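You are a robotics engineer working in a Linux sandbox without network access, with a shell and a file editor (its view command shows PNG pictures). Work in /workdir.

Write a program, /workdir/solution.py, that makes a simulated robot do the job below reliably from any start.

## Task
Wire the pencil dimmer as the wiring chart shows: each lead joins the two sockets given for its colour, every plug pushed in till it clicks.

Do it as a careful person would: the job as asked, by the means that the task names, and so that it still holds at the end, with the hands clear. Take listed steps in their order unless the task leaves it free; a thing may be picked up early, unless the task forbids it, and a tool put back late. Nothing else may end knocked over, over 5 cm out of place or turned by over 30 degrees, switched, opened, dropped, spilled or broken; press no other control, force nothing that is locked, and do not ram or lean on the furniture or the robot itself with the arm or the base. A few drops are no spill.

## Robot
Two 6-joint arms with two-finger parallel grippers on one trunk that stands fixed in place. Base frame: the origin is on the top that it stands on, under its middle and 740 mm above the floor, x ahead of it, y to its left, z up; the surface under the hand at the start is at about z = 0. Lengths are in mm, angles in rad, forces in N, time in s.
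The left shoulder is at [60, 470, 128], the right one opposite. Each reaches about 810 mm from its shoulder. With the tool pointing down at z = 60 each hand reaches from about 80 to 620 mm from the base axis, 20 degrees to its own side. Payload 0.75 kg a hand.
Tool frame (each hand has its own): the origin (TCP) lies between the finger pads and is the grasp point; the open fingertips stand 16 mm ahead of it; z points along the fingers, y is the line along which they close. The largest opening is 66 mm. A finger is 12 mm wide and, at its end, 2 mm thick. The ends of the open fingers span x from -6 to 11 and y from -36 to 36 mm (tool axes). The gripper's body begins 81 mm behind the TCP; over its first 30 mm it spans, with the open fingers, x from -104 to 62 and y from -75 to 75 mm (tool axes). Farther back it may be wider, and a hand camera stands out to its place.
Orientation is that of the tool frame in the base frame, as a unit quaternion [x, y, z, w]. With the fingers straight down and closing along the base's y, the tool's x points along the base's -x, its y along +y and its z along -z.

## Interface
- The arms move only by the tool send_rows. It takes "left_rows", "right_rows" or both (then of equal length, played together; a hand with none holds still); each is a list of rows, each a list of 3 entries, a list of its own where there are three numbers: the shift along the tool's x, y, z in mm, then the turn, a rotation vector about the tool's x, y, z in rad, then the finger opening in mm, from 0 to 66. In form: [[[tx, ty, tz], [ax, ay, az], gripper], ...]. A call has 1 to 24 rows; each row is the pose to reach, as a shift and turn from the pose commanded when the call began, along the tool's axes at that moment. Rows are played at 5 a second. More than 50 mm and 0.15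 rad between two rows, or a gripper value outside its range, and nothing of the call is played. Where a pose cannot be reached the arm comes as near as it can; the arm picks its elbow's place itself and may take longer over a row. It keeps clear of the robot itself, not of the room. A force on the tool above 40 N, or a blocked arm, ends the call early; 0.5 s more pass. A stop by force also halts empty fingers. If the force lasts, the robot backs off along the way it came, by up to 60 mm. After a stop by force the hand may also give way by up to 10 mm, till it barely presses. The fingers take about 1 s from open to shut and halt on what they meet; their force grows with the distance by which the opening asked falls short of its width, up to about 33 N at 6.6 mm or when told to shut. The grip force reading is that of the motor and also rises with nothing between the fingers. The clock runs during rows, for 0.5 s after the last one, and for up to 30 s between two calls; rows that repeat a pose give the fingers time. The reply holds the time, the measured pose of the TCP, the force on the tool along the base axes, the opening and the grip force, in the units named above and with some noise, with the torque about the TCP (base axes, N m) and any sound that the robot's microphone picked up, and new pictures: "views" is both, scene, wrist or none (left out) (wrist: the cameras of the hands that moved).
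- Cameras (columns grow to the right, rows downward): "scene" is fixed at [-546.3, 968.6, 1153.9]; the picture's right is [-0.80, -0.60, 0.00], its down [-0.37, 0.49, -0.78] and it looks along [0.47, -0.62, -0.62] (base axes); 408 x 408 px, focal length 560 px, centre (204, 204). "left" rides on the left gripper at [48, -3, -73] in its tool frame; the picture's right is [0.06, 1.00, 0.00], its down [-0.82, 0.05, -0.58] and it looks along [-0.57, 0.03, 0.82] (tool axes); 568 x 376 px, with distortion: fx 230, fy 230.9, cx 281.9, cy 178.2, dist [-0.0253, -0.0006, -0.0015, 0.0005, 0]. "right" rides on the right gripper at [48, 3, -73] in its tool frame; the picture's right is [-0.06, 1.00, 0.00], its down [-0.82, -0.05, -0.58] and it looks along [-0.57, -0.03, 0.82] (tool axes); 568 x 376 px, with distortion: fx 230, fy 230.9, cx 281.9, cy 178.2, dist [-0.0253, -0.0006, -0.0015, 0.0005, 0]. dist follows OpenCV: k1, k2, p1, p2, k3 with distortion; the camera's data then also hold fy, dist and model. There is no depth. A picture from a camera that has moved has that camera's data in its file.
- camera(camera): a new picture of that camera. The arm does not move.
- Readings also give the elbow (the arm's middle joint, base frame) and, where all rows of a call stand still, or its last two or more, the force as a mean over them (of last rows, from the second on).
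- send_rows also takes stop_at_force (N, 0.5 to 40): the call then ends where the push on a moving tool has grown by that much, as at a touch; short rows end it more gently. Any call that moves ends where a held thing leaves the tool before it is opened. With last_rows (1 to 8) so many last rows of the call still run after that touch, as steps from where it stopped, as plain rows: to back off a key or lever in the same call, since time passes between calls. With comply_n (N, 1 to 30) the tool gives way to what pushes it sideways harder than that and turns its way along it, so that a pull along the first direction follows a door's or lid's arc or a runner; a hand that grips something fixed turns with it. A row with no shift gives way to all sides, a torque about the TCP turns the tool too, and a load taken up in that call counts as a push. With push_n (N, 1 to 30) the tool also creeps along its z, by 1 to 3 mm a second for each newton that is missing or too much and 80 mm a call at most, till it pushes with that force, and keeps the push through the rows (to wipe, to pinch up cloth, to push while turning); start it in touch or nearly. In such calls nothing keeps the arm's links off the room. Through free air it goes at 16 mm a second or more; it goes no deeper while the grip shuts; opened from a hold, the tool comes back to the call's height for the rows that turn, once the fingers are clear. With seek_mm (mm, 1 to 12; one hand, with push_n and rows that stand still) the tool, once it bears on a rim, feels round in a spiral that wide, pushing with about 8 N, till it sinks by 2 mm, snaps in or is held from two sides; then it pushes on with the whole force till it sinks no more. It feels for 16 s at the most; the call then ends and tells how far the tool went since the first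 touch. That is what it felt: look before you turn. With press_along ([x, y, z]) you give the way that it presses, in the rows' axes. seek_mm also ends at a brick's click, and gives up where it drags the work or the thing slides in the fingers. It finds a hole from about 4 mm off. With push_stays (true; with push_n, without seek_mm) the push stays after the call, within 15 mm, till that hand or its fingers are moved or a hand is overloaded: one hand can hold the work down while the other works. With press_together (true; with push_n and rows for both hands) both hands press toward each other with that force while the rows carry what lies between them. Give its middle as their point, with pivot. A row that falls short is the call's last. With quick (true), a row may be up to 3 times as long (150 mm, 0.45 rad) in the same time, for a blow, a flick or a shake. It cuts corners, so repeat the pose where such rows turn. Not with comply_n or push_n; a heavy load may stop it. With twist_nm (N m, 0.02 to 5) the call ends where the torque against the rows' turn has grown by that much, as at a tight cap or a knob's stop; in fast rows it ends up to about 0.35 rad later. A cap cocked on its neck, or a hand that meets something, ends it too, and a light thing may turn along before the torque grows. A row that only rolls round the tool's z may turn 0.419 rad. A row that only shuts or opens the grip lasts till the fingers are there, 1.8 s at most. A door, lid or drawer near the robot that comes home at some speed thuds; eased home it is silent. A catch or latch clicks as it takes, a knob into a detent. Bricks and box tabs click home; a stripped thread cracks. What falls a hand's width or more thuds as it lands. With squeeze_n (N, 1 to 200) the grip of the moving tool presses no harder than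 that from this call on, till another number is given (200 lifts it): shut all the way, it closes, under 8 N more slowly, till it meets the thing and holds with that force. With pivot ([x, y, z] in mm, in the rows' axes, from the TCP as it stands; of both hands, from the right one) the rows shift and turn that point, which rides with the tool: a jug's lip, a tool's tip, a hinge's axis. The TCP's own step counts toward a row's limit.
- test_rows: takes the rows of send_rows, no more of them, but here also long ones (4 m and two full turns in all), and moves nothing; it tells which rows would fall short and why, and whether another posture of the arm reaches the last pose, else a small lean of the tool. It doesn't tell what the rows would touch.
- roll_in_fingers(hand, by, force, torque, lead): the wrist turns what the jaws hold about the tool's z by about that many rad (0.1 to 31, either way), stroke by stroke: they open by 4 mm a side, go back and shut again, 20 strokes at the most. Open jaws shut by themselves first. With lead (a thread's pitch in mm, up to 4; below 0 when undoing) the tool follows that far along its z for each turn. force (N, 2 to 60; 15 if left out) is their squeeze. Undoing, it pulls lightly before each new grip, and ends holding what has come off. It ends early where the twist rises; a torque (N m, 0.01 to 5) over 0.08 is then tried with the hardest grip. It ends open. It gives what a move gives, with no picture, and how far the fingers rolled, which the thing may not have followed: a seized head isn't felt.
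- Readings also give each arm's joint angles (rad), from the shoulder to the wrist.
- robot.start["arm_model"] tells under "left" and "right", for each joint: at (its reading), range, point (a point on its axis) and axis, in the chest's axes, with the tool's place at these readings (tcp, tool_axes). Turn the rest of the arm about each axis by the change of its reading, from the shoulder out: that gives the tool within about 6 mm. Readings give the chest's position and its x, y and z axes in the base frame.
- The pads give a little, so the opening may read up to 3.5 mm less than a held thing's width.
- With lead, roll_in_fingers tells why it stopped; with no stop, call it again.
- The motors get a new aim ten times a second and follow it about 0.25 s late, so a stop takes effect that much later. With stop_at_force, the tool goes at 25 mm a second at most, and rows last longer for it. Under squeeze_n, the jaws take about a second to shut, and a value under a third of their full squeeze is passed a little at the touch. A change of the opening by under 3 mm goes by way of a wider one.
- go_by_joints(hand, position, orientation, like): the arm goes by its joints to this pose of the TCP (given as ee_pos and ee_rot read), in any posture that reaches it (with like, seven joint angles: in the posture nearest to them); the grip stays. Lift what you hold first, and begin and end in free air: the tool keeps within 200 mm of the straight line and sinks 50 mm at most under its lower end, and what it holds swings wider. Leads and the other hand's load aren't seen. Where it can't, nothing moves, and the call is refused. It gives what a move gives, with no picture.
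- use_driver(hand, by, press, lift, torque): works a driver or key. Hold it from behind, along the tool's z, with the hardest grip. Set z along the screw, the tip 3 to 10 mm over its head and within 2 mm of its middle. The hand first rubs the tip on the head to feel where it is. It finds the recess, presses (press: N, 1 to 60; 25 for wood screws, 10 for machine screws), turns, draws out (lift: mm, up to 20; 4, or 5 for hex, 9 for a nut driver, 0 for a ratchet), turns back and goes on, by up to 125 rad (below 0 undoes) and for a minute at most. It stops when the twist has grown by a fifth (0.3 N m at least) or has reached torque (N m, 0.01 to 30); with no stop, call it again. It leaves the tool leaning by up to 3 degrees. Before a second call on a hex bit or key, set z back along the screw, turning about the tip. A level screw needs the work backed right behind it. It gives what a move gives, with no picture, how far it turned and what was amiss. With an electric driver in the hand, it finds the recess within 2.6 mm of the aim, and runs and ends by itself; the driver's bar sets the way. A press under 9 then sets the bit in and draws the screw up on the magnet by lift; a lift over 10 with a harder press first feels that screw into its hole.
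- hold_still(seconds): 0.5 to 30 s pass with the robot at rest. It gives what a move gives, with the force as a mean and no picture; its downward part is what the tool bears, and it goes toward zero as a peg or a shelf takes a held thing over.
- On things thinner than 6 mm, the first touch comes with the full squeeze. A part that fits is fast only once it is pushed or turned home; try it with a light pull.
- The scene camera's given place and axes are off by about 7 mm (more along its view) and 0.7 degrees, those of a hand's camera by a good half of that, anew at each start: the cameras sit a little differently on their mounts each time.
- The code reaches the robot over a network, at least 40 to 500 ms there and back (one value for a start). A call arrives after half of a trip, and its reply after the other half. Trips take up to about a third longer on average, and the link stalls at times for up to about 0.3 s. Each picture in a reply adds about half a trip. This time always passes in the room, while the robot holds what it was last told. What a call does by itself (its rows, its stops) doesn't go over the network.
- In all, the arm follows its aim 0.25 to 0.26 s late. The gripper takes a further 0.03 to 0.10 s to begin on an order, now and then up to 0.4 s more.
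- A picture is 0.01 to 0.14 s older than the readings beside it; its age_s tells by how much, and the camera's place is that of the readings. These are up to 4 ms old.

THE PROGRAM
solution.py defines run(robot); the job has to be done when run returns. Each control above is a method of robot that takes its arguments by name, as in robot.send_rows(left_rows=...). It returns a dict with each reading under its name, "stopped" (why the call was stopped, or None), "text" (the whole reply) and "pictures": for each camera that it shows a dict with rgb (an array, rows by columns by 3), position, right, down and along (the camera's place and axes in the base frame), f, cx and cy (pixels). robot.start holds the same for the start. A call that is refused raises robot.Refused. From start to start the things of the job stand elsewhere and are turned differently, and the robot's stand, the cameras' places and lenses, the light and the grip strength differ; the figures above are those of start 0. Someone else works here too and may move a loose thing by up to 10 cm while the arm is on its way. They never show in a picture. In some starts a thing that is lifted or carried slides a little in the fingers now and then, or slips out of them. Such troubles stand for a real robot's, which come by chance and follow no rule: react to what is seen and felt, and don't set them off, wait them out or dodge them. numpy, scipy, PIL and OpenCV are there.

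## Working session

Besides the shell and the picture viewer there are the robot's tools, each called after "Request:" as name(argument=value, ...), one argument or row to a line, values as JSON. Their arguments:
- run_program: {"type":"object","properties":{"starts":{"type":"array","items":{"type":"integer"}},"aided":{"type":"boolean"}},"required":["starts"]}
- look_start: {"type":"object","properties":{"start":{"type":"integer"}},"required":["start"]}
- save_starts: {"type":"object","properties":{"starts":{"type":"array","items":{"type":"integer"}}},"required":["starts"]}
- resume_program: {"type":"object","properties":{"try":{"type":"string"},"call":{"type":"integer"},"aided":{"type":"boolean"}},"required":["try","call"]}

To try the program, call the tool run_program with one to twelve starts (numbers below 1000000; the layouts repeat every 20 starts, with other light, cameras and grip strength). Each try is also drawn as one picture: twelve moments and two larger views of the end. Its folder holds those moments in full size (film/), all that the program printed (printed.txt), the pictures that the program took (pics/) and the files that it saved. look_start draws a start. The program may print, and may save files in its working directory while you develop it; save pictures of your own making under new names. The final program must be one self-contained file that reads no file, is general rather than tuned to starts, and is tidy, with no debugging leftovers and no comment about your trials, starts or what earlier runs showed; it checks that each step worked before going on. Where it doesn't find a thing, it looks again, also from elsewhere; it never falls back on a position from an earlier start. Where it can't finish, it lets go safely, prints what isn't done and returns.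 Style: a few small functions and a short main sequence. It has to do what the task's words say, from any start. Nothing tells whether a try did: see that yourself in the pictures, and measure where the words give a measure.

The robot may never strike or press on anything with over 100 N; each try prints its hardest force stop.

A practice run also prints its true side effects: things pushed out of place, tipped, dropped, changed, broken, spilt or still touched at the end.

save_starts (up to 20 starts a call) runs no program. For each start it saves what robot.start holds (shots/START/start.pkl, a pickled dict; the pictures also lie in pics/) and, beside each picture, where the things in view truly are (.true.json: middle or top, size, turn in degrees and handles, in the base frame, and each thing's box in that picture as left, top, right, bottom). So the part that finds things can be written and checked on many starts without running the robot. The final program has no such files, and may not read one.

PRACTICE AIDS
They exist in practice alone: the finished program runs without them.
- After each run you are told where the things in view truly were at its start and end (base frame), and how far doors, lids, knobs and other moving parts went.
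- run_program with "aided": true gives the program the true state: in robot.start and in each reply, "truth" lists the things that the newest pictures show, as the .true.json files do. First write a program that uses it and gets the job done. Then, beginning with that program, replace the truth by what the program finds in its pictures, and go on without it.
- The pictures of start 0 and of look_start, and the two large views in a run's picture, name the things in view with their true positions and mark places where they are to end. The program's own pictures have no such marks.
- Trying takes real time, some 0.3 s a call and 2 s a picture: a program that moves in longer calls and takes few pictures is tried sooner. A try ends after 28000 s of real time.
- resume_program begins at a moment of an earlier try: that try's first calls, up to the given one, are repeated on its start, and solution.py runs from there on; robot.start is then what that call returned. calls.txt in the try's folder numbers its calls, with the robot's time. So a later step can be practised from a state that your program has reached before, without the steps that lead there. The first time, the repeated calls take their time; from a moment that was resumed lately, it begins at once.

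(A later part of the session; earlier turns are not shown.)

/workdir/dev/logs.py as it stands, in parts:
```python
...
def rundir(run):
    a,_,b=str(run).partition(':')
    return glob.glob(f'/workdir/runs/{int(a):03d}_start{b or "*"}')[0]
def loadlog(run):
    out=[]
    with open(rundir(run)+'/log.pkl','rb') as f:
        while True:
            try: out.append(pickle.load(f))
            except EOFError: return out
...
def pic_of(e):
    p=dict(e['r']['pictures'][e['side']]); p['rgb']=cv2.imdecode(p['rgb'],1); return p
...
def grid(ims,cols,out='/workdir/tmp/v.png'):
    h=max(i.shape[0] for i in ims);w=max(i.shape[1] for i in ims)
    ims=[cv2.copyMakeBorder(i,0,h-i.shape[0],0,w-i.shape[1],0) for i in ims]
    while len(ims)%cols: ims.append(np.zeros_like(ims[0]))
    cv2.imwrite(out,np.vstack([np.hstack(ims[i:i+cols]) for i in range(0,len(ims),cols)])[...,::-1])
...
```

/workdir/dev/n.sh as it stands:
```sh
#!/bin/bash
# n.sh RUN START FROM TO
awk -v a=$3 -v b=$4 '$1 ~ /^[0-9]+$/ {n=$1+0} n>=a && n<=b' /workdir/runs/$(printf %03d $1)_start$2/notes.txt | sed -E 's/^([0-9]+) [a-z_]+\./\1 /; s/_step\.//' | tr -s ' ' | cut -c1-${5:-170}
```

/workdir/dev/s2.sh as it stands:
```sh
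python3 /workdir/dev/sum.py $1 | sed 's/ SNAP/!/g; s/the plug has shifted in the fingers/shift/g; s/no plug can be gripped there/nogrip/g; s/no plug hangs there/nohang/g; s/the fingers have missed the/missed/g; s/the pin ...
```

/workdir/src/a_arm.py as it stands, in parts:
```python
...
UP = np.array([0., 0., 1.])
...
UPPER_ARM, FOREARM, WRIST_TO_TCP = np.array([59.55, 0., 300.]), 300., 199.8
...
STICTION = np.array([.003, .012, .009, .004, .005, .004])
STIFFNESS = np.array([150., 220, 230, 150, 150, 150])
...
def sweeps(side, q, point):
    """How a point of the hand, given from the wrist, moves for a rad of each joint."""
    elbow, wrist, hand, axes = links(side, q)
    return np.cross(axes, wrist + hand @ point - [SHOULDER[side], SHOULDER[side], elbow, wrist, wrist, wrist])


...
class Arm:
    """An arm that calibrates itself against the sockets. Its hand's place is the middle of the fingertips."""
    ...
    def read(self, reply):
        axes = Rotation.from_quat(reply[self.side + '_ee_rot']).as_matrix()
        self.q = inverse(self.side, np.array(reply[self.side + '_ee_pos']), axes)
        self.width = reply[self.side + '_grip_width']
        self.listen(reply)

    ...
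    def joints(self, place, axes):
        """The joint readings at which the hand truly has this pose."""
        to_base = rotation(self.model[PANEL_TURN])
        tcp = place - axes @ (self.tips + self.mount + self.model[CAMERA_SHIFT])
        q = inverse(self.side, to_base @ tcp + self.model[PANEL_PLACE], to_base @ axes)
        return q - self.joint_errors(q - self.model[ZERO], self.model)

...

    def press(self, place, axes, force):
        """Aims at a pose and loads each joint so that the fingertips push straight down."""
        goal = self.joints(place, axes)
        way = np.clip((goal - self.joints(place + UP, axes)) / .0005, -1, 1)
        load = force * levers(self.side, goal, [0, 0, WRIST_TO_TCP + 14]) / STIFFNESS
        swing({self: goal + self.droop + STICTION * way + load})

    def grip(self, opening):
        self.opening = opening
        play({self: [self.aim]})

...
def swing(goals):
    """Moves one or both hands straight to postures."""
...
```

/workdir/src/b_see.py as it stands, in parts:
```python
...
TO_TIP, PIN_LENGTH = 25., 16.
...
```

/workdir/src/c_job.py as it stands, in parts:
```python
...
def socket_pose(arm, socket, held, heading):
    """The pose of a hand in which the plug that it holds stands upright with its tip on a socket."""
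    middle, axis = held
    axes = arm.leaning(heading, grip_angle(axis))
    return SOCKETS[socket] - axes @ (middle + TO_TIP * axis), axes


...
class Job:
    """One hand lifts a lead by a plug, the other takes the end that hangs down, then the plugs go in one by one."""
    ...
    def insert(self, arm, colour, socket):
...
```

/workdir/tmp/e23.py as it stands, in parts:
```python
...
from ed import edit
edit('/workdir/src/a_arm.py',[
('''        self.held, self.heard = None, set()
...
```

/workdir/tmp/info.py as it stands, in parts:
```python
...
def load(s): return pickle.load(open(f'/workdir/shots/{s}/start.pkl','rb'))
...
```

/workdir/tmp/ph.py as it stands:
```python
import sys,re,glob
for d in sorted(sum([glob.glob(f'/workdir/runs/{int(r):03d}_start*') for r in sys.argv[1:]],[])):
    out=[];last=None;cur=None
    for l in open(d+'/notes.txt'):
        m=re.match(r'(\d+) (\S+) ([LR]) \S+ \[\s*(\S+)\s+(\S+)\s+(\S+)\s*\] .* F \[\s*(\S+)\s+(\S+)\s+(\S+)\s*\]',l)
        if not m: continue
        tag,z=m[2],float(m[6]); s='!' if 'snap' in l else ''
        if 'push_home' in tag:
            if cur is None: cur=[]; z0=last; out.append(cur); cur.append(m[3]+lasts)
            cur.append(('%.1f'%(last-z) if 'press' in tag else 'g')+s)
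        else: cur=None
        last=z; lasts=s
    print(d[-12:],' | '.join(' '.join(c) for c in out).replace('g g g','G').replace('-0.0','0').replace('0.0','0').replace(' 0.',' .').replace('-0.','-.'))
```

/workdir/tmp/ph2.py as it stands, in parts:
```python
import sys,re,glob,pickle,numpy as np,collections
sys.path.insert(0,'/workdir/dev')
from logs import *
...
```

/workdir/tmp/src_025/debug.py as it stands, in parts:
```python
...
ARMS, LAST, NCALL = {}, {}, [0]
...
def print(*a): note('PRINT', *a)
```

Request:
run_program(
  starts=[317,307,343,366],
  aided=true,
)

```text
start 317: the program ran to its end; ended at 1033 s after 744 calls; force stops 0; side effects: none; picture: runs/028_start317/film.png
truly, at the start (base frame, mm): red patch lead middle [237.0, 240.0, 15.0]; red banana plug middle [216.0, 146.0, 18.0], turned 178.0 degrees; red banana plug middle [258.0, 146.0, 18.0], turned 178.0 degrees; yellow patch lead middle [237.0, -430.0, 15.0]; yellow banana plug middle [216.0, -336.0, 18.0], turned 178.0 degrees; yellow banana plug middle [258.0, -336.0, 18.0], turned 178.0 degrees; green patch lead middle [335.0, 240.0, 15.0]; green banana plug middle [314.0, 146.0, 18.0], turned 178.0 degrees; green banana plug middle [356.0, 146.0, 18.0], turned 178.0 degrees; blue patch lead middle [335.0, -430.0, 15.0]; blue banana plug middle [314.0, -336.0, 18.0], turned 178.0 degrees; blue banana plug middle [356.0, -336.0, 18.0], turned 178.0 degrees; orange patch lead middle [433.0, 240.0, 15.0]; orange banana plug middle [412.0, 146.0, 18.0], turned 178.0 degrees; orange banana plug middle [454.0, 146.0, 18.0], turned 178.0 degrees; black patch lead middle [433.0, -430.0, 15.0]
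truly, at the end (base frame, mm): red patch lead middle [368.0, 71.0, 76.0]; red banana plug middle [367.0, 54.0, 46.0], turned -64.0 degrees; red banana plug middle [303.0, 54.0, 46.0], turned 135.0 degrees; yellow patch lead middle [345.0, -74.0, 85.0]; yellow banana plug middle [303.0, -6.0, 46.0], turned 149.0 degrees; yellow banana plug middle [302.0, -126.0, 46.0], turned 2.0 degrees; green patch lead middle [335.0, -126.0, 66.0]; green banana plug middle [302.0, -66.0, 46.0], turned 179.0 degrees; green banana plug middle [302.0, -186.0, 46.0], turned -12.0 degrees; blue patch lead middle [369.0, -259.0, 73.0]; blue banana plug middle [302.0, -246.0, 46.0], turned 12.0 degrees; blue banana plug middle [366.0, -246.0, 46.0], turned -28.0 degrees; orange patch lead middle [404.0, -123.0, 65.0]; orange banana plug middle [366.0, -66.0, 46.0], turned 149.0 degrees; orange banana plug middle [366.0, -186.0, 46.0], turned -13.0 degrees; black patch lead middle [403.0, -74.0, 67.0]

start 307: the program ran to its end; ended at 991 s after 677 calls; force stops 0; side effects: none; picture: runs/028_start307/film.png
truly, at the start (base frame, mm): red patch lead middle [229.0, 235.0, 15.0]; red banana plug middle [208.0, 142.0, 18.0], turned 178.0 degrees; red banana plug middle [250.0, 142.0, 18.0], turned 178.0 degrees; yellow patch lead middle [229.0, -434.0, 15.0]; yellow banana plug middle [208.0, -341.0, 18.0], turned 178.0 degrees; yellow banana plug middle [250.0, -341.0, 18.0], turned 178.0 degrees; green patch lead middle [327.0, 235.0, 15.0]; green banana plug middle [306.0, 142.0, 18.0], turned 178.0 degrees; green banana plug middle [348.0, 142.0, 18.0], turned 178.0 degrees; blue patch lead middle [327.0, -434.0, 15.0]; blue banana plug middle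 [306.0, -341.0, 18.0], turned 178.0 degrees; blue banana plug middle [348.0, -341.0, 18.0], turned 178.0 degrees; orange patch lead middle [425.0, 235.0, 15.0]; orange banana plug middle [404.0, 142.0, 18.0], turned 178.0 degrees; orange banana plug middle [446.0, 142.0, 18.0], turned 178.0 degrees; black patch lead middle [425.0, -434.0, 15.0]
truly, at the end (base frame, mm): red patch lead middle [363.0, 52.0, 72.0]; red banana plug middle [295.0, 50.0, 46.0], turned 134.0 degrees; red banana plug middle [359.0, 51.0, 48.0], turned 170.0 degrees; yellow patch lead middle [337.0, -79.0, 85.0]; yellow banana plug middle [295.0, -10.0, 46.0], turned 146.0 degrees; yellow banana plug middle [295.0, -130.0, 46.0], turned 1.0 degrees; green patch lead middle [323.0, -128.0, 68.0]; green banana plug middle [295.0, -70.0, 46.0], turned 179.0 degrees; green banana plug middle [295.0, -190.0, 46.0], turned -13.0 degrees; blue patch lead middle [358.0, -269.0, 74.0]; blue banana plug middle [295.0, -250.0, 46.0], turned 5.0 degrees; blue banana plug middle [359.0, -250.0, 46.0], turned -74.0 degrees; orange patch lead middle [397.0, -122.0, 65.0]; orange banana plug middle [359.0, -70.0, 46.0], turned 149.0 degrees; orange banana plug middle [359.0, -190.0, 46.0], turned -14.0 degrees; black patch lead middle [390.0, -88.0, 75.0]

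start 343: the program ran to its end; ended at 798 s after 618 calls; force stops 0; side effects: none; picture: runs/028_start343/film.png
truly, at the start (base frame, mm): red patch lead middle [240.0, 239.0, 15.0]; red banana plug middle [217.0, 146.0, 18.0], turned 177.0 degrees; red banana plug middle [259.0, 145.0, 18.0], turned 177.0 degrees; yellow patch lead middle [228.0, -430.0, 15.0]; yellow banana plug middle [209.0, -337.0, 18.0], turned 177.0 degrees; yellow banana plug middle [251.0, -338.0, 18.0], turned 177.0 degrees; green patch lead middle [338.0, 237.0, 15.0]; green banana plug middle [315.0, 144.0, 18.0], turned 177.0 degrees; green banana plug middle [357.0, 144.0, 18.0], turned 177.0 degrees; blue patch lead middle [326.0, -432.0, 15.0]; blue banana plug middle [307.0, -339.0, 18.0], turned 177.0 degrees; blue banana plug middle [349.0, -339.0, 18.0], turned 177.0 degrees; orange patch lead middle [435.0, 235.0, 15.0]; orange banana plug middle [413.0, 143.0, 18.0], turned 177.0 degrees; orange banana plug middle [455.0, 142.0, 18.0], turned 177.0 degrees; black patch lead middle [424.0, -434.0, 15.0]
truly, at the end (base frame, mm): red patch lead middle [365.0, 49.0, 76.0]; red banana plug middle [302.0, 53.0, 46.0], turned 130.0 degrees; red banana plug middle [366.0, 53.0, 46.0], turned -157.0 degrees; yellow patch lead middle [341.0, -77.0, 85.0]; yellow banana plug middle [301.0, -7.0, 46.0], turned 146.0 degrees; yellow banana plug middle [299.0, -127.0, 46.0], turned 0.0 degrees; green patch lead middle [327.0, -124.0, 69.0]; green banana plug middle [300.0, -67.0, 46.0], turned 178.0 degrees; green banana plug middle [298.0, -187.0, 46.0], turned -11.0 degrees; blue patch lead middle [365.0, -261.0, 78.0]; blue banana plug middle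 [297.0, -247.0, 46.0], turned 10.0 degrees; blue banana plug middle [361.0, -248.0, 46.0], turned -27.0 degrees; orange patch lead middle [401.0, -124.0, 65.0]; orange banana plug middle [364.0, -68.0, 46.0], turned 149.0 degrees; orange banana plug middle [362.0, -188.0, 46.0], turned -11.0 degrees; black patch lead middle [388.0, -90.0, 76.0]

start 366: the program ran to its end; ended at 978 s after 613 calls; force stops 0; side effects: none; picture: runs/028_start366/film.png
truly, at the start (base frame, mm): red patch lead middle [237.0, 190.0, 15.0]; red banana plug middle [216.0, 97.0, 18.0], turned 178.0 degrees; red banana plug middle [258.0, 97.0, 18.0], turned 178.0 degrees; yellow patch lead middle [237.0, -479.0, 15.0]; yellow banana plug middle [216.0, -386.0, 18.0], turned 178.0 degrees; yellow banana plug middle [258.0, -386.0, 18.0], turned 178.0 degrees; green patch lead middle [335.0, 190.0, 15.0]; green banana plug middle [314.0, 97.0, 18.0], turned 178.0 degrees; green banana plug middle [356.0, 97.0, 18.0], turned 178.0 degrees; blue patch lead middle [335.0, -480.0, 15.0]; blue banana plug middle [314.0, -386.0, 18.0], turned 178.0 degrees; blue banana plug middle [356.0, -386.0, 18.0], turned 178.0 degrees; orange patch lead middle [433.0, 190.0, 15.0]; orange banana plug middle [412.0, 97.0, 18.0], turned 178.0 degrees; orange banana plug middle [454.0, 97.0, 18.0], turned 178.0 degrees; black patch lead middle [433.0, -479.0, 15.0]
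truly, at the end (base frame, mm): red patch lead middle [368.0, -5.0, 77.0]; red banana plug middle [303.0, 5.0, 46.0], turned 134.0 degrees; red banana plug middle [367.0, 5.0, 46.0], turned -174.0 degrees; yellow patch lead middle [344.0, -126.0, 85.0]; yellow banana plug middle [303.0, -55.0, 46.0], turned 137.0 degrees; yellow banana plug middle [303.0, -175.0, 46.0], turned 1.0 degrees; green patch lead middle [326.0, -182.0, 65.0]; green banana plug middle [303.0, -115.0, 46.0], turned 97.0 degrees; green banana plug middle [303.0, -235.0, 46.0], turned -16.0 degrees; blue patch lead middle [368.0, -314.0, 79.0]; blue banana plug middle [303.0, -295.0, 46.0], turned -1.0 degrees; blue banana plug middle [367.0, -295.0, 46.0], turned -35.0 degrees; orange patch lead middle [404.0, -172.0, 65.0]; orange banana plug middle [367.0, -115.0, 46.0], turned 149.0 degrees; orange banana plug middle [367.0, -235.0, 46.0], turned -14.0 degrees; black patch lead middle [391.0, -137.0, 76.0]
```

```bash
cd /workdir; python3 tmp/ph.py 28; bash dev/s2.sh 028; n=$(grep -n push_home runs/028_start307/notes.txt | tail -1 | cut -d: -f2 | cut -d' ' -f1); bash dev/n.sh 28 307 $((n-22)) $((n+3)) 150
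```

```text
028_start307 L 5.1 3.7! .2 G .1 .1 | R 6.9! 0 0 G .2 0 | L 3.8! 1.6 .1 G .3 .1 | R 2.3 .4 .7 G 4.2! -.1 G .1 .2 .2 G .1 .2 0 .2 | L 7.0! 1.3 -.1 G .1 .1 | R 8.8 1.8! .1 G .1 0 | L 6.9! 1.3 0 G .2 -.1 | R 5.8 2.3! 0 G .1 0 | R 7.3! .5 -.1 G .3 -.1 | R 4.4 1.7 1.6! G .6 0 G .1 .1 0 | L 6.1! .9 .1 G .1 .1 | L 5.7 1.4 2.0! G .4 1.0 G .2 .9 .6 G .1 .3 .6 0 G
028_start317 L 2.8 3.8! 0 G 0 0 | R 3.8 .5 .7 G 4.8! .2 G .1 0 .1 | L 4.4! 1.2 0 G 0 .2 | R 6.1 1.5 2.7! G .3 .1 | L 5.5! 1.4 0 G -.1 .1 | R 4.1 .2 .2 G 3.5 2.2! G .1 -.1 .9 G .4 .1 .3 .1 G | L 8.0! 1.5 0 G -.1 .1 | R 7.9 1.3! 0 G .5 -.1 | R 7.8 1.9! 1.4 G -.1 0 | R 4.2 .8 .4 G 2.0 4.0! G .1 -.1 .1 | L 4.3 1.9! -.1 G -.1 .1 | L 1.1 .5 .4 G .3 3.8! G -.1 0 .4
028_start343 L 4.1 2.1! .1 G .1 .2 | R 7.5! .2 .1 G -.1 -.1 | L 6.5 1.7! .2 G .2 0 | R 7.9! .5 .1 G 0 0 | L 6.8 2.9! .1 G .2 0 | R 8.8 2.3! 0 G -.2 -.1 | L 3.9 1.7! 0 G .1 0 | R 5.2 1.9! 0 G -.1 0 | R 8.4 1.7! -.1 G .1 0 | R 8.2! 1.5 0 G 0 0 | L 2.3 2.5 1.3! G .5 .2 G .4 .1 .3 G .4 .1 1.1 .4 G | L 4.8 4.4! .2 G .2 .2
028_start366 L 6.0 2.3! .1 G .1 .1 | R 5.2! 1.3 .1 G .1 0 | L 6.7 4.3! .1 G 0 .2 | R 7.5! .5 .2 G -.1 .1 | L 6.6 3.9! .1 G .3 -.1 | R 6.0 1.5! 1.0 G -.1 0 | L 2.5 4.1! .2 G .1 0 | R 3.3 2.8! 1.4 G .1 -.1 | R 8.3! .4 0 G 0 .1 | R 7.1! -.1 .1 G .1 0 | L 3.7 4.1! 0 G .4 -.1 | L 6.7 4.5! 0 G .1 .2
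028_start307 chart ok 
  red: |522 |535 |557 e0p1! |584 |598 |600 *shift* |630 e0p3! 
  PRINT Not wired: nothing 
028_start317 chart ok 
  green: |228 |241 |258 e0p1! |286 *shift* |316 e0p5! 
  red: |601 |614 *no wire hangs there* |637 |661 e0p2! |691 |705 |707 e0p5! 
  PRINT Not wired: nothing 
028_start343 chart ok 
  PRINT Not wired: nothing 
028_start366 chart ok 
  PRINT Not wired: nothing 
648 push_home.press L 953.0 [ 36.7 142.9 12.1] lag [ 3 30 8 -32 16 34] F [ 1 -3 17] w 11.0
649 push_home.press L 953.9 [ 36.2 143.8 10.1] lag [ 1 35 11 -11 18 12] F [-1 -3 22] w 11.0 heard: snap
650 insert.push_home L 954.9 [ 36.3 144. 10.1] lag [ 0 0 -1 -3 1 5] F [ 1 -4 11] w 11.0
651 push_home.grip L 956.9 [ 37. 144.5 10.5] lag [ -1 1 -1 -12 0 12] F [1 0 1] w 18.0
652 push_home.grip L 958.0 [ 36.4 143.9 10.6] lag [ 1 1 0 -17 -1 19] F [1 0 1] w 11.0
653 push_home.press L 959.0 [ 36. 143.6 10.2] lag [ 2 24 17 4 1 -2] F [ 1 -4 19] w 10.8
654 push_home.press L 959.9 [ 35.9 144. 9.2] lag [ 1 34 18 2 13 -2] F [ 2 -6 22] w 11.0
655 insert.push_home L 960.9 [ 35.8 144.4 8.9] lag [-1 0 -3 2 4 -1] F [ 2 -3 8] w 10.8
656 push_home.grip L 962.9 [ 36.7 144.8 9.1] lag [ 0 0 -3 -29 3 30] F [1 0 1] w 18.0
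657 push_home.grip L 964.0 [ 36. 144.3 9. ] lag [ -5 0 -2 38 5 -40] F [ 1 -3 1] w 11.0
658 push_home.press L 965.0 [ 35.8 144.1 8.8] lag [ 2 22 16 -3 4 3] F [ 2 -6 18] w 11.0
659 push_home.press L 965.9 [ 35.6 144.5 7.9] lag [ 1 31 19 6 13 -9] F [ 2 -7 19] w 11.0
660 push_home.press L 966.9 [ 35.4 144.7 7.3] lag [ 2 40 24 -13 17 17] F [ 3 -6 23] w 11.0
661 insert.push_home L 967.8 [ 35.5 144.8 7.2] lag [ 0 0 0 -5 1 6] F [-1 3 9] w 11.0
662 push_home.grip L 970.1 [ 35.4 145.3 6.9] lag [ 0 0 2 -3 -6 10] F [-2 3 -1] w 18.0
663 push_home.grip L 971.2 [ 35.4 145. 7.1] lag [ 2 0 1 -26 -4 30] F [0 0 1] w 11.0
664 push_home.press L 972.2 [ 35.3 144.9 7. ] lag [ 1 18 16 5 5 -7] F [ 3 -6 16] w 11.0
665 push_home.press L 973.1 [ 35. 145.1 6.7] lag [ 2 28 18 -12 15 14] F [ 1 -7 17] w 11.0
666 push_home.press L 974.1 [ 34.9 145.4 6.1] lag [ 1 36 26 7 15 -5] F [ 4 -12 22] w 11.0
667 push_home.press L 975.2 [ 34.8 145.3 6.1] lag [ 1 46 29 1 25 6] F [ 4 -12 25] w 11.0
668 insert.push_home L 976.3 [ 35.1 145.3 6.3] lag [ 1 0 0 -16 -1 15] F [ 1 -1 9] w 11.0
669 push_home.grip L 978.3 [ 37.1 147.1 6.3] lag [-6 1 0 6 -1 -7] F [-1 5 -1] w 17.5
670 push_home.grip L 979.5 [ 34.8 145.2 6.8] lag [ 1 1 1 -10 -2 8] F [0 0 1] w 11.0
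671 insert.leave L 980.4 [ 34.8 145.2 6.7] lag [0 0 0 0 0 0] F [1 2 6] w 11.0
672 release.grip L 982.0 [ 35.8 146.5 6.5] lag [ -4 0 0 12 -2 -14] F [-2 5 -2] w 27.8
673 go_near.go L 983.1 [ 12.4 177.7 35.5] lag [ -5 -38 4 7 1 -7] F [ 7 -12 -5] w 28.0
```

```bash
cd /workdir && bash dev/n.sh 28 307 620 647 130; python3 dev/logs.py 28:307 2 1 628-640; ls runs/028_start307/film
```

```text
620 measure_grip.go L 921.5 [ 36.5 140.7 61.2] lag [ -3 14 -2 33 -3 -38] F [3 0 6] w 11.5
621 enter.measure_grip LOOK L moved [ 1. 0.3 -2.2]
 FIND [617, 619, 621] red 1.25 [ 34.3 149.5 57.4] [ 9 -22 -97] err [-3.1 -0.5 -0.4] ang [13.5 -0.7]
SETBACK the plug has shifted in the fingers
PRINT red lead: the plug has shifted in the fingers
622 go_near.go L 924.0 [ 38.2 141.6 121. ] lag [ -4 -31 -14 39 9 -33] F [ 0 0 -9] w 11.5
625 recover LOOK L moved [ 0.2 0.2 -3.8]
626 release.grip R 928.0 [ 22.6 17.6 153.3] lag [ 7 11 -6 -19 2 25] F [-2 -2 1] w 28.0
627 go_near.go R 929.1 [ 3.3 -21.7 189. ] lag [ 10 -13 4 -26 4 37] F [ 8 10 1] w 28.0
630 recover.park R 934.2 [ -74.5 -197.8 158.6] lag [ -6 -20 -11 -7 3 5] F [ -2 0 -10] w 66.0
STEP red [1, 2, 3, 4, 5, 6, 7, 8, 9, 10, 11] [(39, array([ 6.8, -0.1, -6.2])), None]
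631 insert.move_both L 937.0 [ 36.6 146.8 101.8] lag [ -4 -3 -16 9 2 -9] F [-6 11 -2] w 11.0
631 insert.move_both R 937.0 [ 19.4 13.6 139.8] lag [ 2 2 -22 23 -7 -25] F [ -8 -11 -4] w 66.0
632 measure_grip.go L 937.9 [ 38.3 144.3 97.7] lag [-3 -2 0 6 -6 -9] F [ 3 -2 7] w 11.0
633 enter.measure_grip LOOK L moved [ 0.8 0.3 -0.5]
634 measure_grip.go L 939.7 [ 38.5 143.7 72.5] lag [-1 -4 2 -3 -5 3] F [ 2 -2 5] w 11.0
635 enter.measure_grip LOOK L moved [ 0.6 0.5 -1.1]
636 measure_grip.go L 941.4 [ 38.1 144.5 47.6] lag [-1 -2 -1 -7 -4 8] F [ 1 -1 6] w 11.0
637 enter.measure_grip LOOK L moved [ 0.8 0. -0.9]
 FIND [633, 635, 637] red 1.33 [ 33. 151.6 46.8] [ 0 1 -100] err [-1.5 0. 0.2] ang [-0.7 -0.5]
638 touch.nudge L 943.4 [ 36.6 145.3 30.9] lag [ -3 -1 1 10 -10 -15] F [ 0 -2 6] w 11.0
639 touch.nudge L 944.4 [ 36.6 144.1 28.7] lag [ -2 -18 0 12 -4 -15] F [ 4 -7 2] w 11.0
640 touch.nudge L 945.3 [ 37.4 143.3 29.6] lag [ -1 -4 -10 19 -13 -23] F [-7 12 2] w 11.0
641 touch.nudge L 946.3 [ 38.2 142.6 24.8] lag [ 0 4 2 -6 0 5] F [ 0 -1 11] w 11.0
642 touch.nudge L 947.2 [ 36.3 143.4 23. ] lag [ 4 -23 -9 -1 3 2] F [-4 3 -5] w 11.0
643 touch.nudge L 948.2 [ 36.6 143.6 23.1] lag [ 3 -25 -7 19 -9 -15] F [-4 3 -5] w 11.0
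644 touch.nudge L 949.1 [ 36.9 143.2 23.7] lag [ 0 -27 2 16 -10 -13] F [ 5 -8 3] w 11.0
645 touch.nudge L 950.1 [ 37.4 142.7 23.7] lag [ 3 -16 3 -2 -7 5] F [ 4 -6 5] w 11.0
646 touch.press L 951.1 [ 36.5 143.3 19.2] lag [ 2 6 5 10 3 -11] F [ 1 -5 7] w 11.0
647 push_home.press L 952.0 [ 36.6 143.1 13.5] lag [ -1 23 3 13 9 -15] F [-1 -1 18] w 11.0
3
00_0s.png
01_44s.png
02_80s.png
03_116s.png
04_168s.png
05_238s.png
06_332s.png
07_457s.png
08_650s.png
09_761s.png
10_889s.png
11_991s.png
```

View /workdir/tmp/v.png

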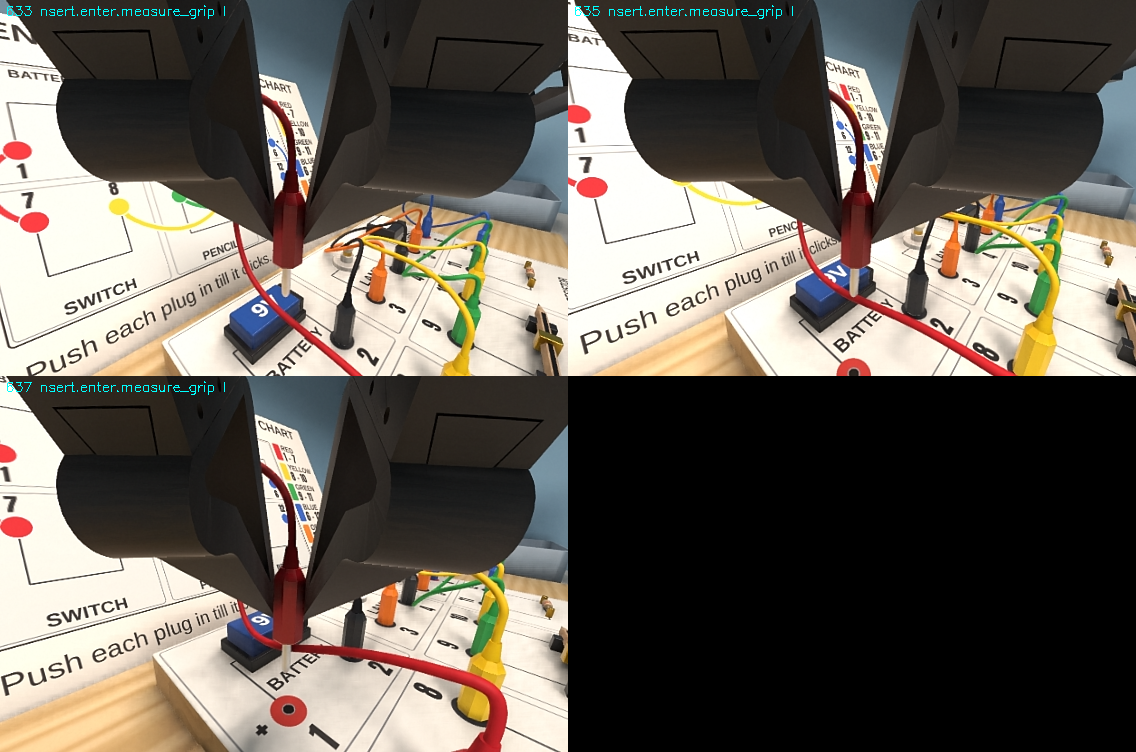

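```bash
cd /workdir && cat > tmp/fr.py <<'E'
import sys; sys.path.insert(0,'/workdir/dev')
from logs import *
out={}
for d in sorted([d for a in ('019','025','028') for d in glob.glob('/workdir/runs/'+a+'_*')]):
    run=d.split('/')[-1].replace('_start',':')
    L=loadlog(run)
    for side in('left','right'):
        R=[]
        for p,e in zip(L,L[1:]):
            if side not in p['state']: continue
            a,b=p['state'][side],e['state'][side]
            if np.any(a['aim']!=b['aim']):
                R.append(dict(n=e['n'],tag=e['tag'],q0=a['q'],q=b['q'],aim0=a['aim'],aim=b['aim'],droop=b['droop'],t=e['r']['time_s'],dt=e['r']['time_s']-p['r'].get('time_s',np.nan)))
        out[run,side]=R
pickle.dump(out,open('/workdir/tmp/fr.pkl','wb'))
E
python3 tmp/fr.py; cat > tmp/fr2.py <<'E'
import pickle,numpy as np
np.set_printoptions(precision=1,suppress=True,linewidth=200)
D=pickle.load(open('/workdir/tmp/fr.pkl','rb'))
for k,R in D.items():
    if not k[0].startswith('028') and k[0] not in('025:203','025:214','025:205'): continue
    N=[r for r in R if r['tag'].endswith('nudge')]
    lag=np.array([r['aim']-r['q'] for r in N])*1000; mv=np.array([r['q']-r['q0'] for r in N])*1000
    s=''
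    for j in (0,1,2,4):
        for w in(1,-1):
            m=mv[:,j]*w>1.5; s+=' %5.1f±%.1f'%(np.median(lag[m,j]),lag[m,j].std())
        s+=' |'
    print(k[0],k[1][0],s,np.array([r['droop'] for r in N]).std(0)*1000)
E
python3 tmp/fr2.py
```

```text
Traceback (most recent call last):
  File "/workdir/tmp/fr.py", line 13, in <module>
    R.append(dict(n=e['n'],tag=e['tag'],q0=a['q'],q=b['q'],aim0=a['aim'],aim=b['aim'],droop=b['droop'],t=e['r']['time_s'],dt=e['r']['time_s']-p['r'].get('time_s',np.nan)))
                                                                                                         ~~~~~~^^^^^^^^^^
KeyError: 'time_s'
Traceback (most recent call last):
  File "/workdir/tmp/fr2.py", line 3, in <module>
    D=pickle.load(open('/workdir/tmp/fr.pkl','rb'))
                  ~~~~^^^^^^^^^^^^^^^^^^^^^^^^^^^^
FileNotFoundError: [Errno 2] No such file or directory: '/workdir/tmp/fr.pkl'
```

```bash
cd /workdir && sed -i "s/,t=e\['r'\]\['time_s'\],dt=.*$/))/" tmp/fr.py && python3 tmp/fr.py && python3 tmp/fr2.py
```

```text
025:203 l    3.9±3.2  -1.5±1.8 |  13.4±5.4 -13.3±0.0 |   9.8±4.4  -7.9±4.2 |  -0.1±6.9  -8.0±4.4 | [1.5 3.2 1.6 4.6 1.8 4.3]
025:203 r    0.2±7.3  -5.1±4.6 |  14.4±3.5   nan±nan |   8.2±3.2 -13.1±6.1 |   0.1±7.0  -7.8±6.6 | [2.5 1.6 1.7 4.6 3.5 4. ]
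025:205 l    3.8±2.5  -0.6±1.5 |   8.9±3.3   nan±nan |   8.6±2.7  -3.3±4.5 |  -0.0±4.4  -7.8±5.1 | [1.1 1.7 2.9 3.1 3.1 3.3]
025:205 r    2.4±3.3  -6.1±5.1 |  14.4±3.8   nan±nan |   5.5±2.7 -14.1±5.9 |  -2.6±4.4  -9.3±5.3 | [2.2 2.  2.4 4.6 1.7 4.2]
025:214 l    4.0±3.1  -0.3±1.7 |   9.8±6.0   nan±nan |   5.9±4.9 -11.7±6.3 |   2.0±4.0  -8.4±4.6 | [0.8 4.3 2.4 3.1 1.9 3.6]
025:214 r    2.3±2.4  -2.9±3.2 |  13.4±4.0   nan±nan |   5.1±2.3 -11.7±6.1 |  -2.7±4.1  -7.7±3.9 | [1.2 2.5 1.9 6.4 2.1 6.3]
028:307 l    5.3±2.4  -2.0±3.5 |  12.0±6.9 -15.5±0.0 |   5.6±5.0  -9.9±5.9 |   2.9±6.2  -6.9±4.7 | [1.1 2.9 2.7 3.5 2.8 3.2]
028:307 r    3.4±3.4  -1.4±3.4 |  12.9±4.1   3.4±0.0 |   5.6±3.8 -18.3±4.0 |   3.0±4.5  -5.2±4.9 | [1.2 2.8 2.6 4.1 1.8 4. ]
028:317 l    2.7±3.3  -2.1±1.5 |   6.4±7.3   nan±nan |   4.9±4.8 -12.1±6.8 |   1.6±6.7  -5.1±5.4 | [0.8 5.9 2.7 3.6 2.8 3.5]
028:317 r    1.2±2.9  -3.4±3.0 |   6.6±4.6   nan±nan |   3.3±3.4 -12.1±2.7 |   2.4±4.7  -4.3±5.4 | [1.4 3.8 2.6 3.8 4.1 3.1]
028:343 l    2.9±2.2  -4.4±1.4 |  17.4±3.8   nan±nan |   6.0±3.4 -12.0±6.8 |  -1.2±5.8  -6.7±3.8 | [1.  2.5 2.8 4.7 2.  4.6]
028:343 r    3.1±2.4  -3.3±2.9 |  13.8±4.4   nan±nan |   7.3±3.3 -11.0±2.5 |   6.1±5.9  -8.4±6.0 | [1.5 2.9 1.5 4.2 3.1 4.6]
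028:366 l    7.8±2.9  -1.7±2.1 |  15.9±3.7   nan±nan |   6.5±5.4 -10.1±5.7 |   2.8±4.6  -8.6±5.7 | [1.9 2.4 2.9 4.6 2.7 4.6]
028:366 r   -2.8±5.0  -7.2±3.0 |  12.7±6.2   1.8±0.0 |   6.3±3.5 -15.2±4.5 |   2.3±8.7  -8.2±5.0 | [2.7 3.  2.  4.6 2.7 4.5]
numpy/_core/fromnumeric.py:3860: RuntimeWarning: Mean of empty slice.
  return _methods._mean(a, axis=axis, dtype=dtype,
numpy/_core/_methods.py:144: RuntimeWarning: invalid value encountered in scalar divide
  ret = ret.dtype.type(ret / rcount)
numpy/_core/_methods.py:222: RuntimeWarning: Degrees of freedom <= 0 for slice
  ret = _var(a, axis=axis, dtype=dtype, out=out, ddof=ddof,
numpy/_core/_methods.py:180: RuntimeWarning: invalid value encountered in divide
  arrmean = um.true_divide(arrmean, div, out=arrmean,
numpy/_core/_methods.py:214: RuntimeWarning: invalid value encountered in scalar divide
  ret = ret.dtype.type(ret / rcount)
```

```bash
cd /workdir && cat > tmp/fr3.py <<'E'
import pickle,numpy as np
np.set_printoptions(precision=1,suppress=True,linewidth=200)
D=pickle.load(open('/workdir/tmp/fr.pkl','rb'))
S=np.array([.003,.012,.009,.004,.005,.004])
rows=[]
for k,R in D.items():
    idx=0
    for i,r in enumerate(R):
        if not r['tag'].endswith('touch.nudge'): idx=0; continue
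        u=r['aim']-r['droop']-r['q0']      # = d + S*clip(d/.002)
        d=np.where(abs(u)>S+.002,u-S*np.sign(u),u/(1+S/.002))
        last=not R[i+1]['tag'].endswith('touch.nudge') if i+1<len(R) else True
        rows.append((idx,last,d*1000,(r['q']-r['q0'])*1000,(r['aim0']-r['q0'])*1000,r['droop']*1000)); idx+=1
I=np.array([r[0] for r in rows]);last=np.array([r[1] for r in rows]);d,m,l0,dr=(np.array([r[i] for r in rows]) for i in(2,3,4,5))
for i in range(7):
    k=(I==i)&~last; print(i,k.sum(),'want',d[k].mean(0)[[0,1,2,4]],'err',(m-d)[k].mean(0)[[0,1,2,4]],'sd',(m-d)[k].std(0))
k=last; print('last',k.sum(),'want',d[k].mean(0)[[0,1,2,4]],'err',(m-d)[k].mean(0)[[0,1,2,4]],'sd',(m-d)[k].std(0))
for j in(0,1,2,4):
    k=(I>0)&~last
    print('joint',j+1,' '.join('%g:%.1f±%.1f(%d)'%(a,(m-d)[s,j].mean(),(m-d)[s,j].std(),s.sum()) for a,b in zip((-30,-8,-4,-2,0,2,4,8),(-8,-4,-2,0,2,4,8,30)) for s in [k&(d[:,j]>=a)&(d[:,j]<b)] if s.sum()>2))
E
python3 tmp/fr3.py
```

```text
0 412 want [ -0.4  29.5  10.1 -14.8] err [-0.   0.6  0.1 -1.3] sd [ 3.2  5.8  4.6 13.   4.9 13.2]
1 412 want [ 0.  13.6  6.7 -2.5] err [-0.1  0.3 -0.6 -1.1] sd [ 2.5  4.2  3.6 13.2  4.6 13. ]
2 412 want [ 0.   7.   3.9 -0.4] err [ 0.   0.4 -0.3 -0.7] sd [ 1.8  2.9  3.3 12.7  4.  13. ]
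3 412 want [-0.   4.4  2.4 -0.2] err [ 0.   0.5 -0.2 -0.8] sd [ 1.6  2.3  2.8 11.   3.5 11.1]
4 159 want [-0.2  0.9  0.9  0.9] err [ 0.2  0.4 -0.3 -0.4] sd [ 1.6  2.3  2.7 11.2  3.1 11.1]
5 69 want [-0.6  0.8  1.4  0.3] err [ 0.1 -0.1 -0.5 -0.3] sd [ 1.5  2.3  3.1 10.4  3.4 10. ]
6 35 want [ 0.   0.9  1.8 -0.6] err [ 0.3  0.1 -0.8  0.1] sd [ 1.3  2.7  2.4  9.2  3.3 10.1]
last 412 want [ 0.   9.9  4.3 -1. ] err [-0.1 -1.4 -0.  -0.3] sd [ 1.6  2.5  2.9 10.7  3.7 10.5]
joint 1 -30:4.8±2.5(6) -8:2.5±2.4(65) -4:0.9±2.1(193) -2:0.3±1.3(530) 0:-0.2±1.4(460) 2:-0.9±2.0(168) 4:-2.3±2.4(69) 8:-4.5±1.9(8)
joint 2 -30:10.0±2.1(13) -8:5.9±1.8(26) -4:2.9±1.5(37) -2:0.8±1.4(88) 0:0.2±1.9(212) 2:1.4±2.8(233) 4:0.8±2.6(333) 8:-0.9±3.1(550)
joint 3 -8:-0.0±5.0(33) -4:-1.6±3.5(63) -2:-0.1±2.0(131) 0:0.1±2.0(302) 2:0.7±2.6(335) 4:-0.2±2.9(392) 8:-2.7±4.3(241)
joint 5 -30:1.3±5.0(180) -8:-0.9±3.8(230) -4:-1.6±3.6(200) -2:-1.2±2.9(219) 0:-0.3±3.1(215) 2:-0.0±3.5(158) 4:-1.1±4.0(190) 8:-3.5±4.2(107)
```

```bash
cd /workdir && cat > tmp/fr4.py <<'E'
import pickle,numpy as np
np.set_printoptions(precision=2,suppress=True,linewidth=200)
D=pickle.load(open('/workdir/tmp/fr.pkl','rb'))
S=np.array([.003,.012,.009,.004,.005,.004])
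for g,h in((.4,.4),(.4,.2),(.4,0),(.25,.1),(.25,0),(.15,0),(.15,.05),(.08,0)):
    E=[]
    for k,R in D.items():
        lag=np.outer([-1,1],S)
        for i,r in enumerate(R[:-1]):
            if not r['tag'].endswith('nudge'): continue
            u=r['aim']-r['droop']-r['q0']; d=np.where(abs(u)>S+.002,u-S*np.sign(u),u/(1+S/.002)); way=np.clip(d/.002,-1,1)
            learn=np.any(R[i+1]['droop']!=r['droop'])
            if not learn: continue
            act=r['aim']-r['q']; pred=lag.mean(0)+way*(lag[1]-lag[0])/2; e=act-pred
            moved=(r['q']-r['q0'])*way>.0007
            e=np.where(~moved&(e*way<0),0,e)
            if r['tag'].endswith('touch.nudge'): E.append(np.where(abs(way)==1,e,np.nan))
            lag=lag+np.clip(e,-.008,.008)*(abs(way)==1)*np.where(way==np.array([[-1],[1]]),g,h)
    print(g,h,np.sqrt(np.nanmean(np.square(E),0))*1000)
E
python3 tmp/fr4.py
```

```text
0.4 0.4 [ 2.69  3.39  3.56 12.5   4.32 12.32]
0.4 0.2 [ 2.23  3.35  3.54 12.13  4.15 11.91]
0.4 0 [ 2.29  3.4   3.73 11.96  4.19 11.7 ]
0.25 0.1 [ 2.18  3.42  3.78 11.89  4.01 11.69]
0.25 0 [ 2.24  3.44  3.96 11.78  4.1  11.55]
0.15 0 [ 2.25  3.54  4.35 11.68  4.11 11.48]
0.15 0.05 [ 2.2   3.53  4.21 11.74  3.99 11.57]
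0.08 0 [ 2.37  3.73  4.92 11.67  4.24 11.47]
```

```bash
cd /workdir && python3 - <<'E'
p='src/a_arm.py'; s=open(p).read()
a=s.index('    def press('); b=s.index('    def grip(')
s=s[:a]+'''    def press(self, place, axes, force, slant=0):
        """Aims at a pose and loads each joint so that the fingertips push down, and ahead with `slant` times that force."""
        goal = self.joints(place, axes)
        way = np.clip((goal - self.joints(place + UP, axes)) / .0005, -1, 1)
        push = force * (slant * np.cross(axes[:, 1], UP) - UP)
        load = sweeps(self.side, goal, [0, 0, WRIST_TO_TCP + 14]) @ push / 1000 / STIFFNESS
        swing({self: goal + self.droop + STICTION * way + load})

'''+s[b:]
open(p,'w').write(s)
E
cat > src/x5.py <<'E'

def run(robot):
    import builtins
    a, R = Arm(robot, 'left', {}), Arm(robot, 'right', {}); a.other, R.other = R, a
    Job_ = Job.__new__(Job); Job_.seated = a.seated
    hand, axes = a.hand()
    heading = 5 * round(np.degrees(np.arctan2(-axes[1, 2], axes[0, 2])) / 5)
    place, axes = socket_pose(a, 0, a.held, heading); place = np.r_[hand[:2], place[2]]
    builtins.print(heading, place, a.droop * 1000, a.q)
    p0 = Arm.press
    def press(s, place, axes, *k):
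        p0(s, place, axes, *k); r = LAST['rows']
        t = robot.camera(camera='left')['truth']
        builtins.print(*k, a.hand()[0], np.round(r['left_force']).astype(int), '!' * ('snap' in r['text']), *[(int(x['centre'][2]), x['tilt']) for x in t if x['name'] == 'red banana plug' and x['centre'][0] > 330])
    Arm.press = press
    experiment(a, place, axes)
def experiment(arm, place, axes):
    for pushes in (((5, 0), (9, 0), (12, 0)), ((9, 0), (12, -.4), (12, .4)), ((9, 0), (12, -.6), (12, .6))):
        for force, slant in pushes:
            arm.press(place - PIN_LENGTH * UP, axes, force, slant)
        swing({arm: arm.q})
        arm.grip(18)
        arm.grip(0)
        now, axes = arm.hand()
        place = np.r_[now[:2], place[2]]
E
python3 dev/mk2.py a_arm,b_see,c_job,x5,debug 28:307 646
```

```text
(no output)
```

Request:
resume_program(
  try="028_start307",
  call=646,
  aided=true,
)

```text
start 307: the program ran to its end; ended at 975 s after 27 calls; force stops 0; side effects: red patch b is still touched; picture: runs/029_start307/film.png
truly, at the start (base frame, mm): red patch lead middle [229.0, 235.0, 15.0]; red banana plug middle [208.0, 142.0, 18.0], turned 178.0 degrees; red banana plug middle [250.0, 142.0, 18.0], turned 178.0 degrees; yellow patch lead middle [229.0, -434.0, 15.0]; yellow banana plug middle [208.0, -341.0, 18.0], turned 178.0 degrees; yellow banana plug middle [250.0, -341.0, 18.0], turned 178.0 degrees; green patch lead middle [327.0, 235.0, 15.0]; green banana plug middle [306.0, 142.0, 18.0], turned 178.0 degrees; green banana plug middle [348.0, 142.0, 18.0], turned 178.0 degrees; blue patch lead middle [327.0, -434.0, 15.0]; blue banana plug middle [306.0, -341.0, 18.0], turned 178.0 degrees; blue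 banana plug middle [348.0, -341.0, 18.0], turned 178.0 degrees; orange patch lead middle [425.0, 235.0, 15.0]; orange banana plug middle [404.0, 142.0, 18.0], turned 178.0 degrees; orange banana plug middle [446.0, 142.0, 18.0], turned 178.0 degrees; black patch lead middle [425.0, -434.0, 15.0]
truly, at the end (base frame, mm): red patch lead middle [364.0, 51.0, 72.0]; red banana plug middle [295.0, 50.0, 46.0], turned 134.0 degrees; red banana plug middle [359.0, 51.0, 47.0], turned 177.0 degrees; yellow patch lead middle [337.0, -79.0, 85.0]; yellow banana plug middle [295.0, -10.0, 46.0], turned 146.0 degrees; yellow banana plug middle [295.0, -130.0, 46.0], turned 1.0 degrees; green patch lead middle [323.0, -128.0, 68.0]; green banana plug middle [295.0, -70.0, 46.0], turned 179.0 degrees; green banana plug middle [295.0, -190.0, 46.0], turned -13.0 degrees; blue patch lead middle [358.0, -269.0, 73.0]; blue banana plug middle [295.0, -250.0, 46.0], turned 5.0 degrees; orange patch lead middle [397.0, -122.0, 65.0]; orange banana plug middle [359.0, -70.0, 46.0], turned 149.0 degrees; black patch lead middle [390.0, -88.0, 75.0]; black banana plug middle [359.0, -130.0, 46.0], turned 31.0 degrees; black banana plug middle [359.0, -10.0, 46.0], turned -179.0 degrees
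50 [ 36.5 143.3  25. ] [  1.2 -11.8  -6.2   6.3  -3.   -5.7] [-1.   0.3  1.9  0.2  0.3 -0.3]
5 0 [ 36.7 143.1  13.6] [-2 -1 18]  (49, 3)
9 0 [ 36.4 142.9  12. ] [-2  1 18]  (48, 3)
12 0 [ 36.1 143.9  10.3] [-2 -2 22] ! (47, 1)
9 0 [ 36.3 143.6  10.2] [ 1 -3 18]  (47, 1)
12 -0.4 [ 35.2 144.7   8.1] [  6 -10  20]  (47, 4)
12 0.4 [ 35.2 144.8   7.7] [-2 -1 17]  (47, 4)
9 0 [ 35.  145.2   7.5] [ 1 -4 15]  (47, 2)
12 -0.6 [ 34.8 145.4   7.1] [  6 -12  21]  (47, 3)
12 0.6 [ 34.7 145.6   6.9] [-8 12 15]  (47, 3)
```

```bash
cd /workdir; ls runs/029_start307/pics/*.png | tr '\n' ' '; python3 - <<'E'
import cv2,numpy as np,glob
F=sorted(glob.glob('runs/029_start307/pics/*left.png'))[-9:]
ims=[]
for f in [F[i] for i in (0,2,4,8)]:
    im=cv2.imread(f)[::-1,::-1][150:376,170:400]
    ims.append(cv2.resize(im,None,fx=1.6,fy=1.6,interpolation=cv2.INTER_CUBIC))
cv2.imwrite('tmp/v.png',np.hstack(ims))
E
```

```text
runs/029_start307/pics/702_left.png runs/029_start307/pics/704_left.png runs/029_start307/pics/706_left.png runs/029_start307/pics/711_left.png runs/029_start307/pics/713_left.png runs/029_start307/pics/715_left.png runs/029_start307/pics/720_left.png runs/029_start307/pics/722_left.png runs/029_start307/pics/724_left.png 
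```

View /workdir/tmp/v.png

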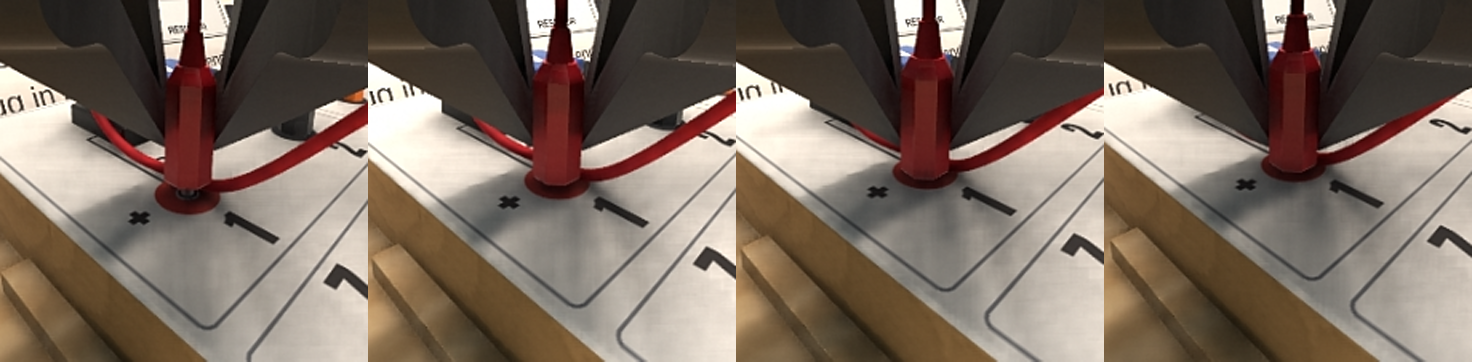

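```bash
cd /workdir && cp tmp/src_025/a_arm.py tmp/a_old.py && sed 's/\btrials\b/guesses/g; s/\btrial\b/guess/g' tmp/a_old.py > src/a_arm.py && cat > tmp/w2.py <<'E'
import sys; sys.path.insert(0,'/workdir/dev')
from logs import *
ims={'right':[],'left':[]}
for d in sorted([d for a in sys.argv[1:] for d in glob.glob('/workdir/runs/'+a+'_*')]):
    run=d.split('/')[-1].replace('_start',':'); L=loadlog(run); done=set()
    for i,e in enumerate(L[:-1]):
        if e['tag'].endswith('measure_grip') and 'touch' in L[i+1]['tag']:
            s=e['side']; se=e['state'][s]['seated']; k=(11,5) if s=='right' else (6,0)
            if k[0] in se and k[1] not in se and s not in done:
                done.add(s); nxt=next(x['tag'] for x in L[i+1:] if 'touch' not in x['tag'])
                im=np.ascontiguousarray(pic_of(e)['rgb'][::-1,::-1][40:376,110:460]); im=cv2.resize(im,(175,168),interpolation=cv2.INTER_AREA)
                cv2.putText(im,run[1:]+('' if 'push_home' in nxt else ' MISS'),(2,12),0,.45,(0,255,255),1); ims[s].append(im)
grid(ims['right']+ims['left'],8)
E
python3 tmp/w2.py 025 028
```

```text
(no output)
```

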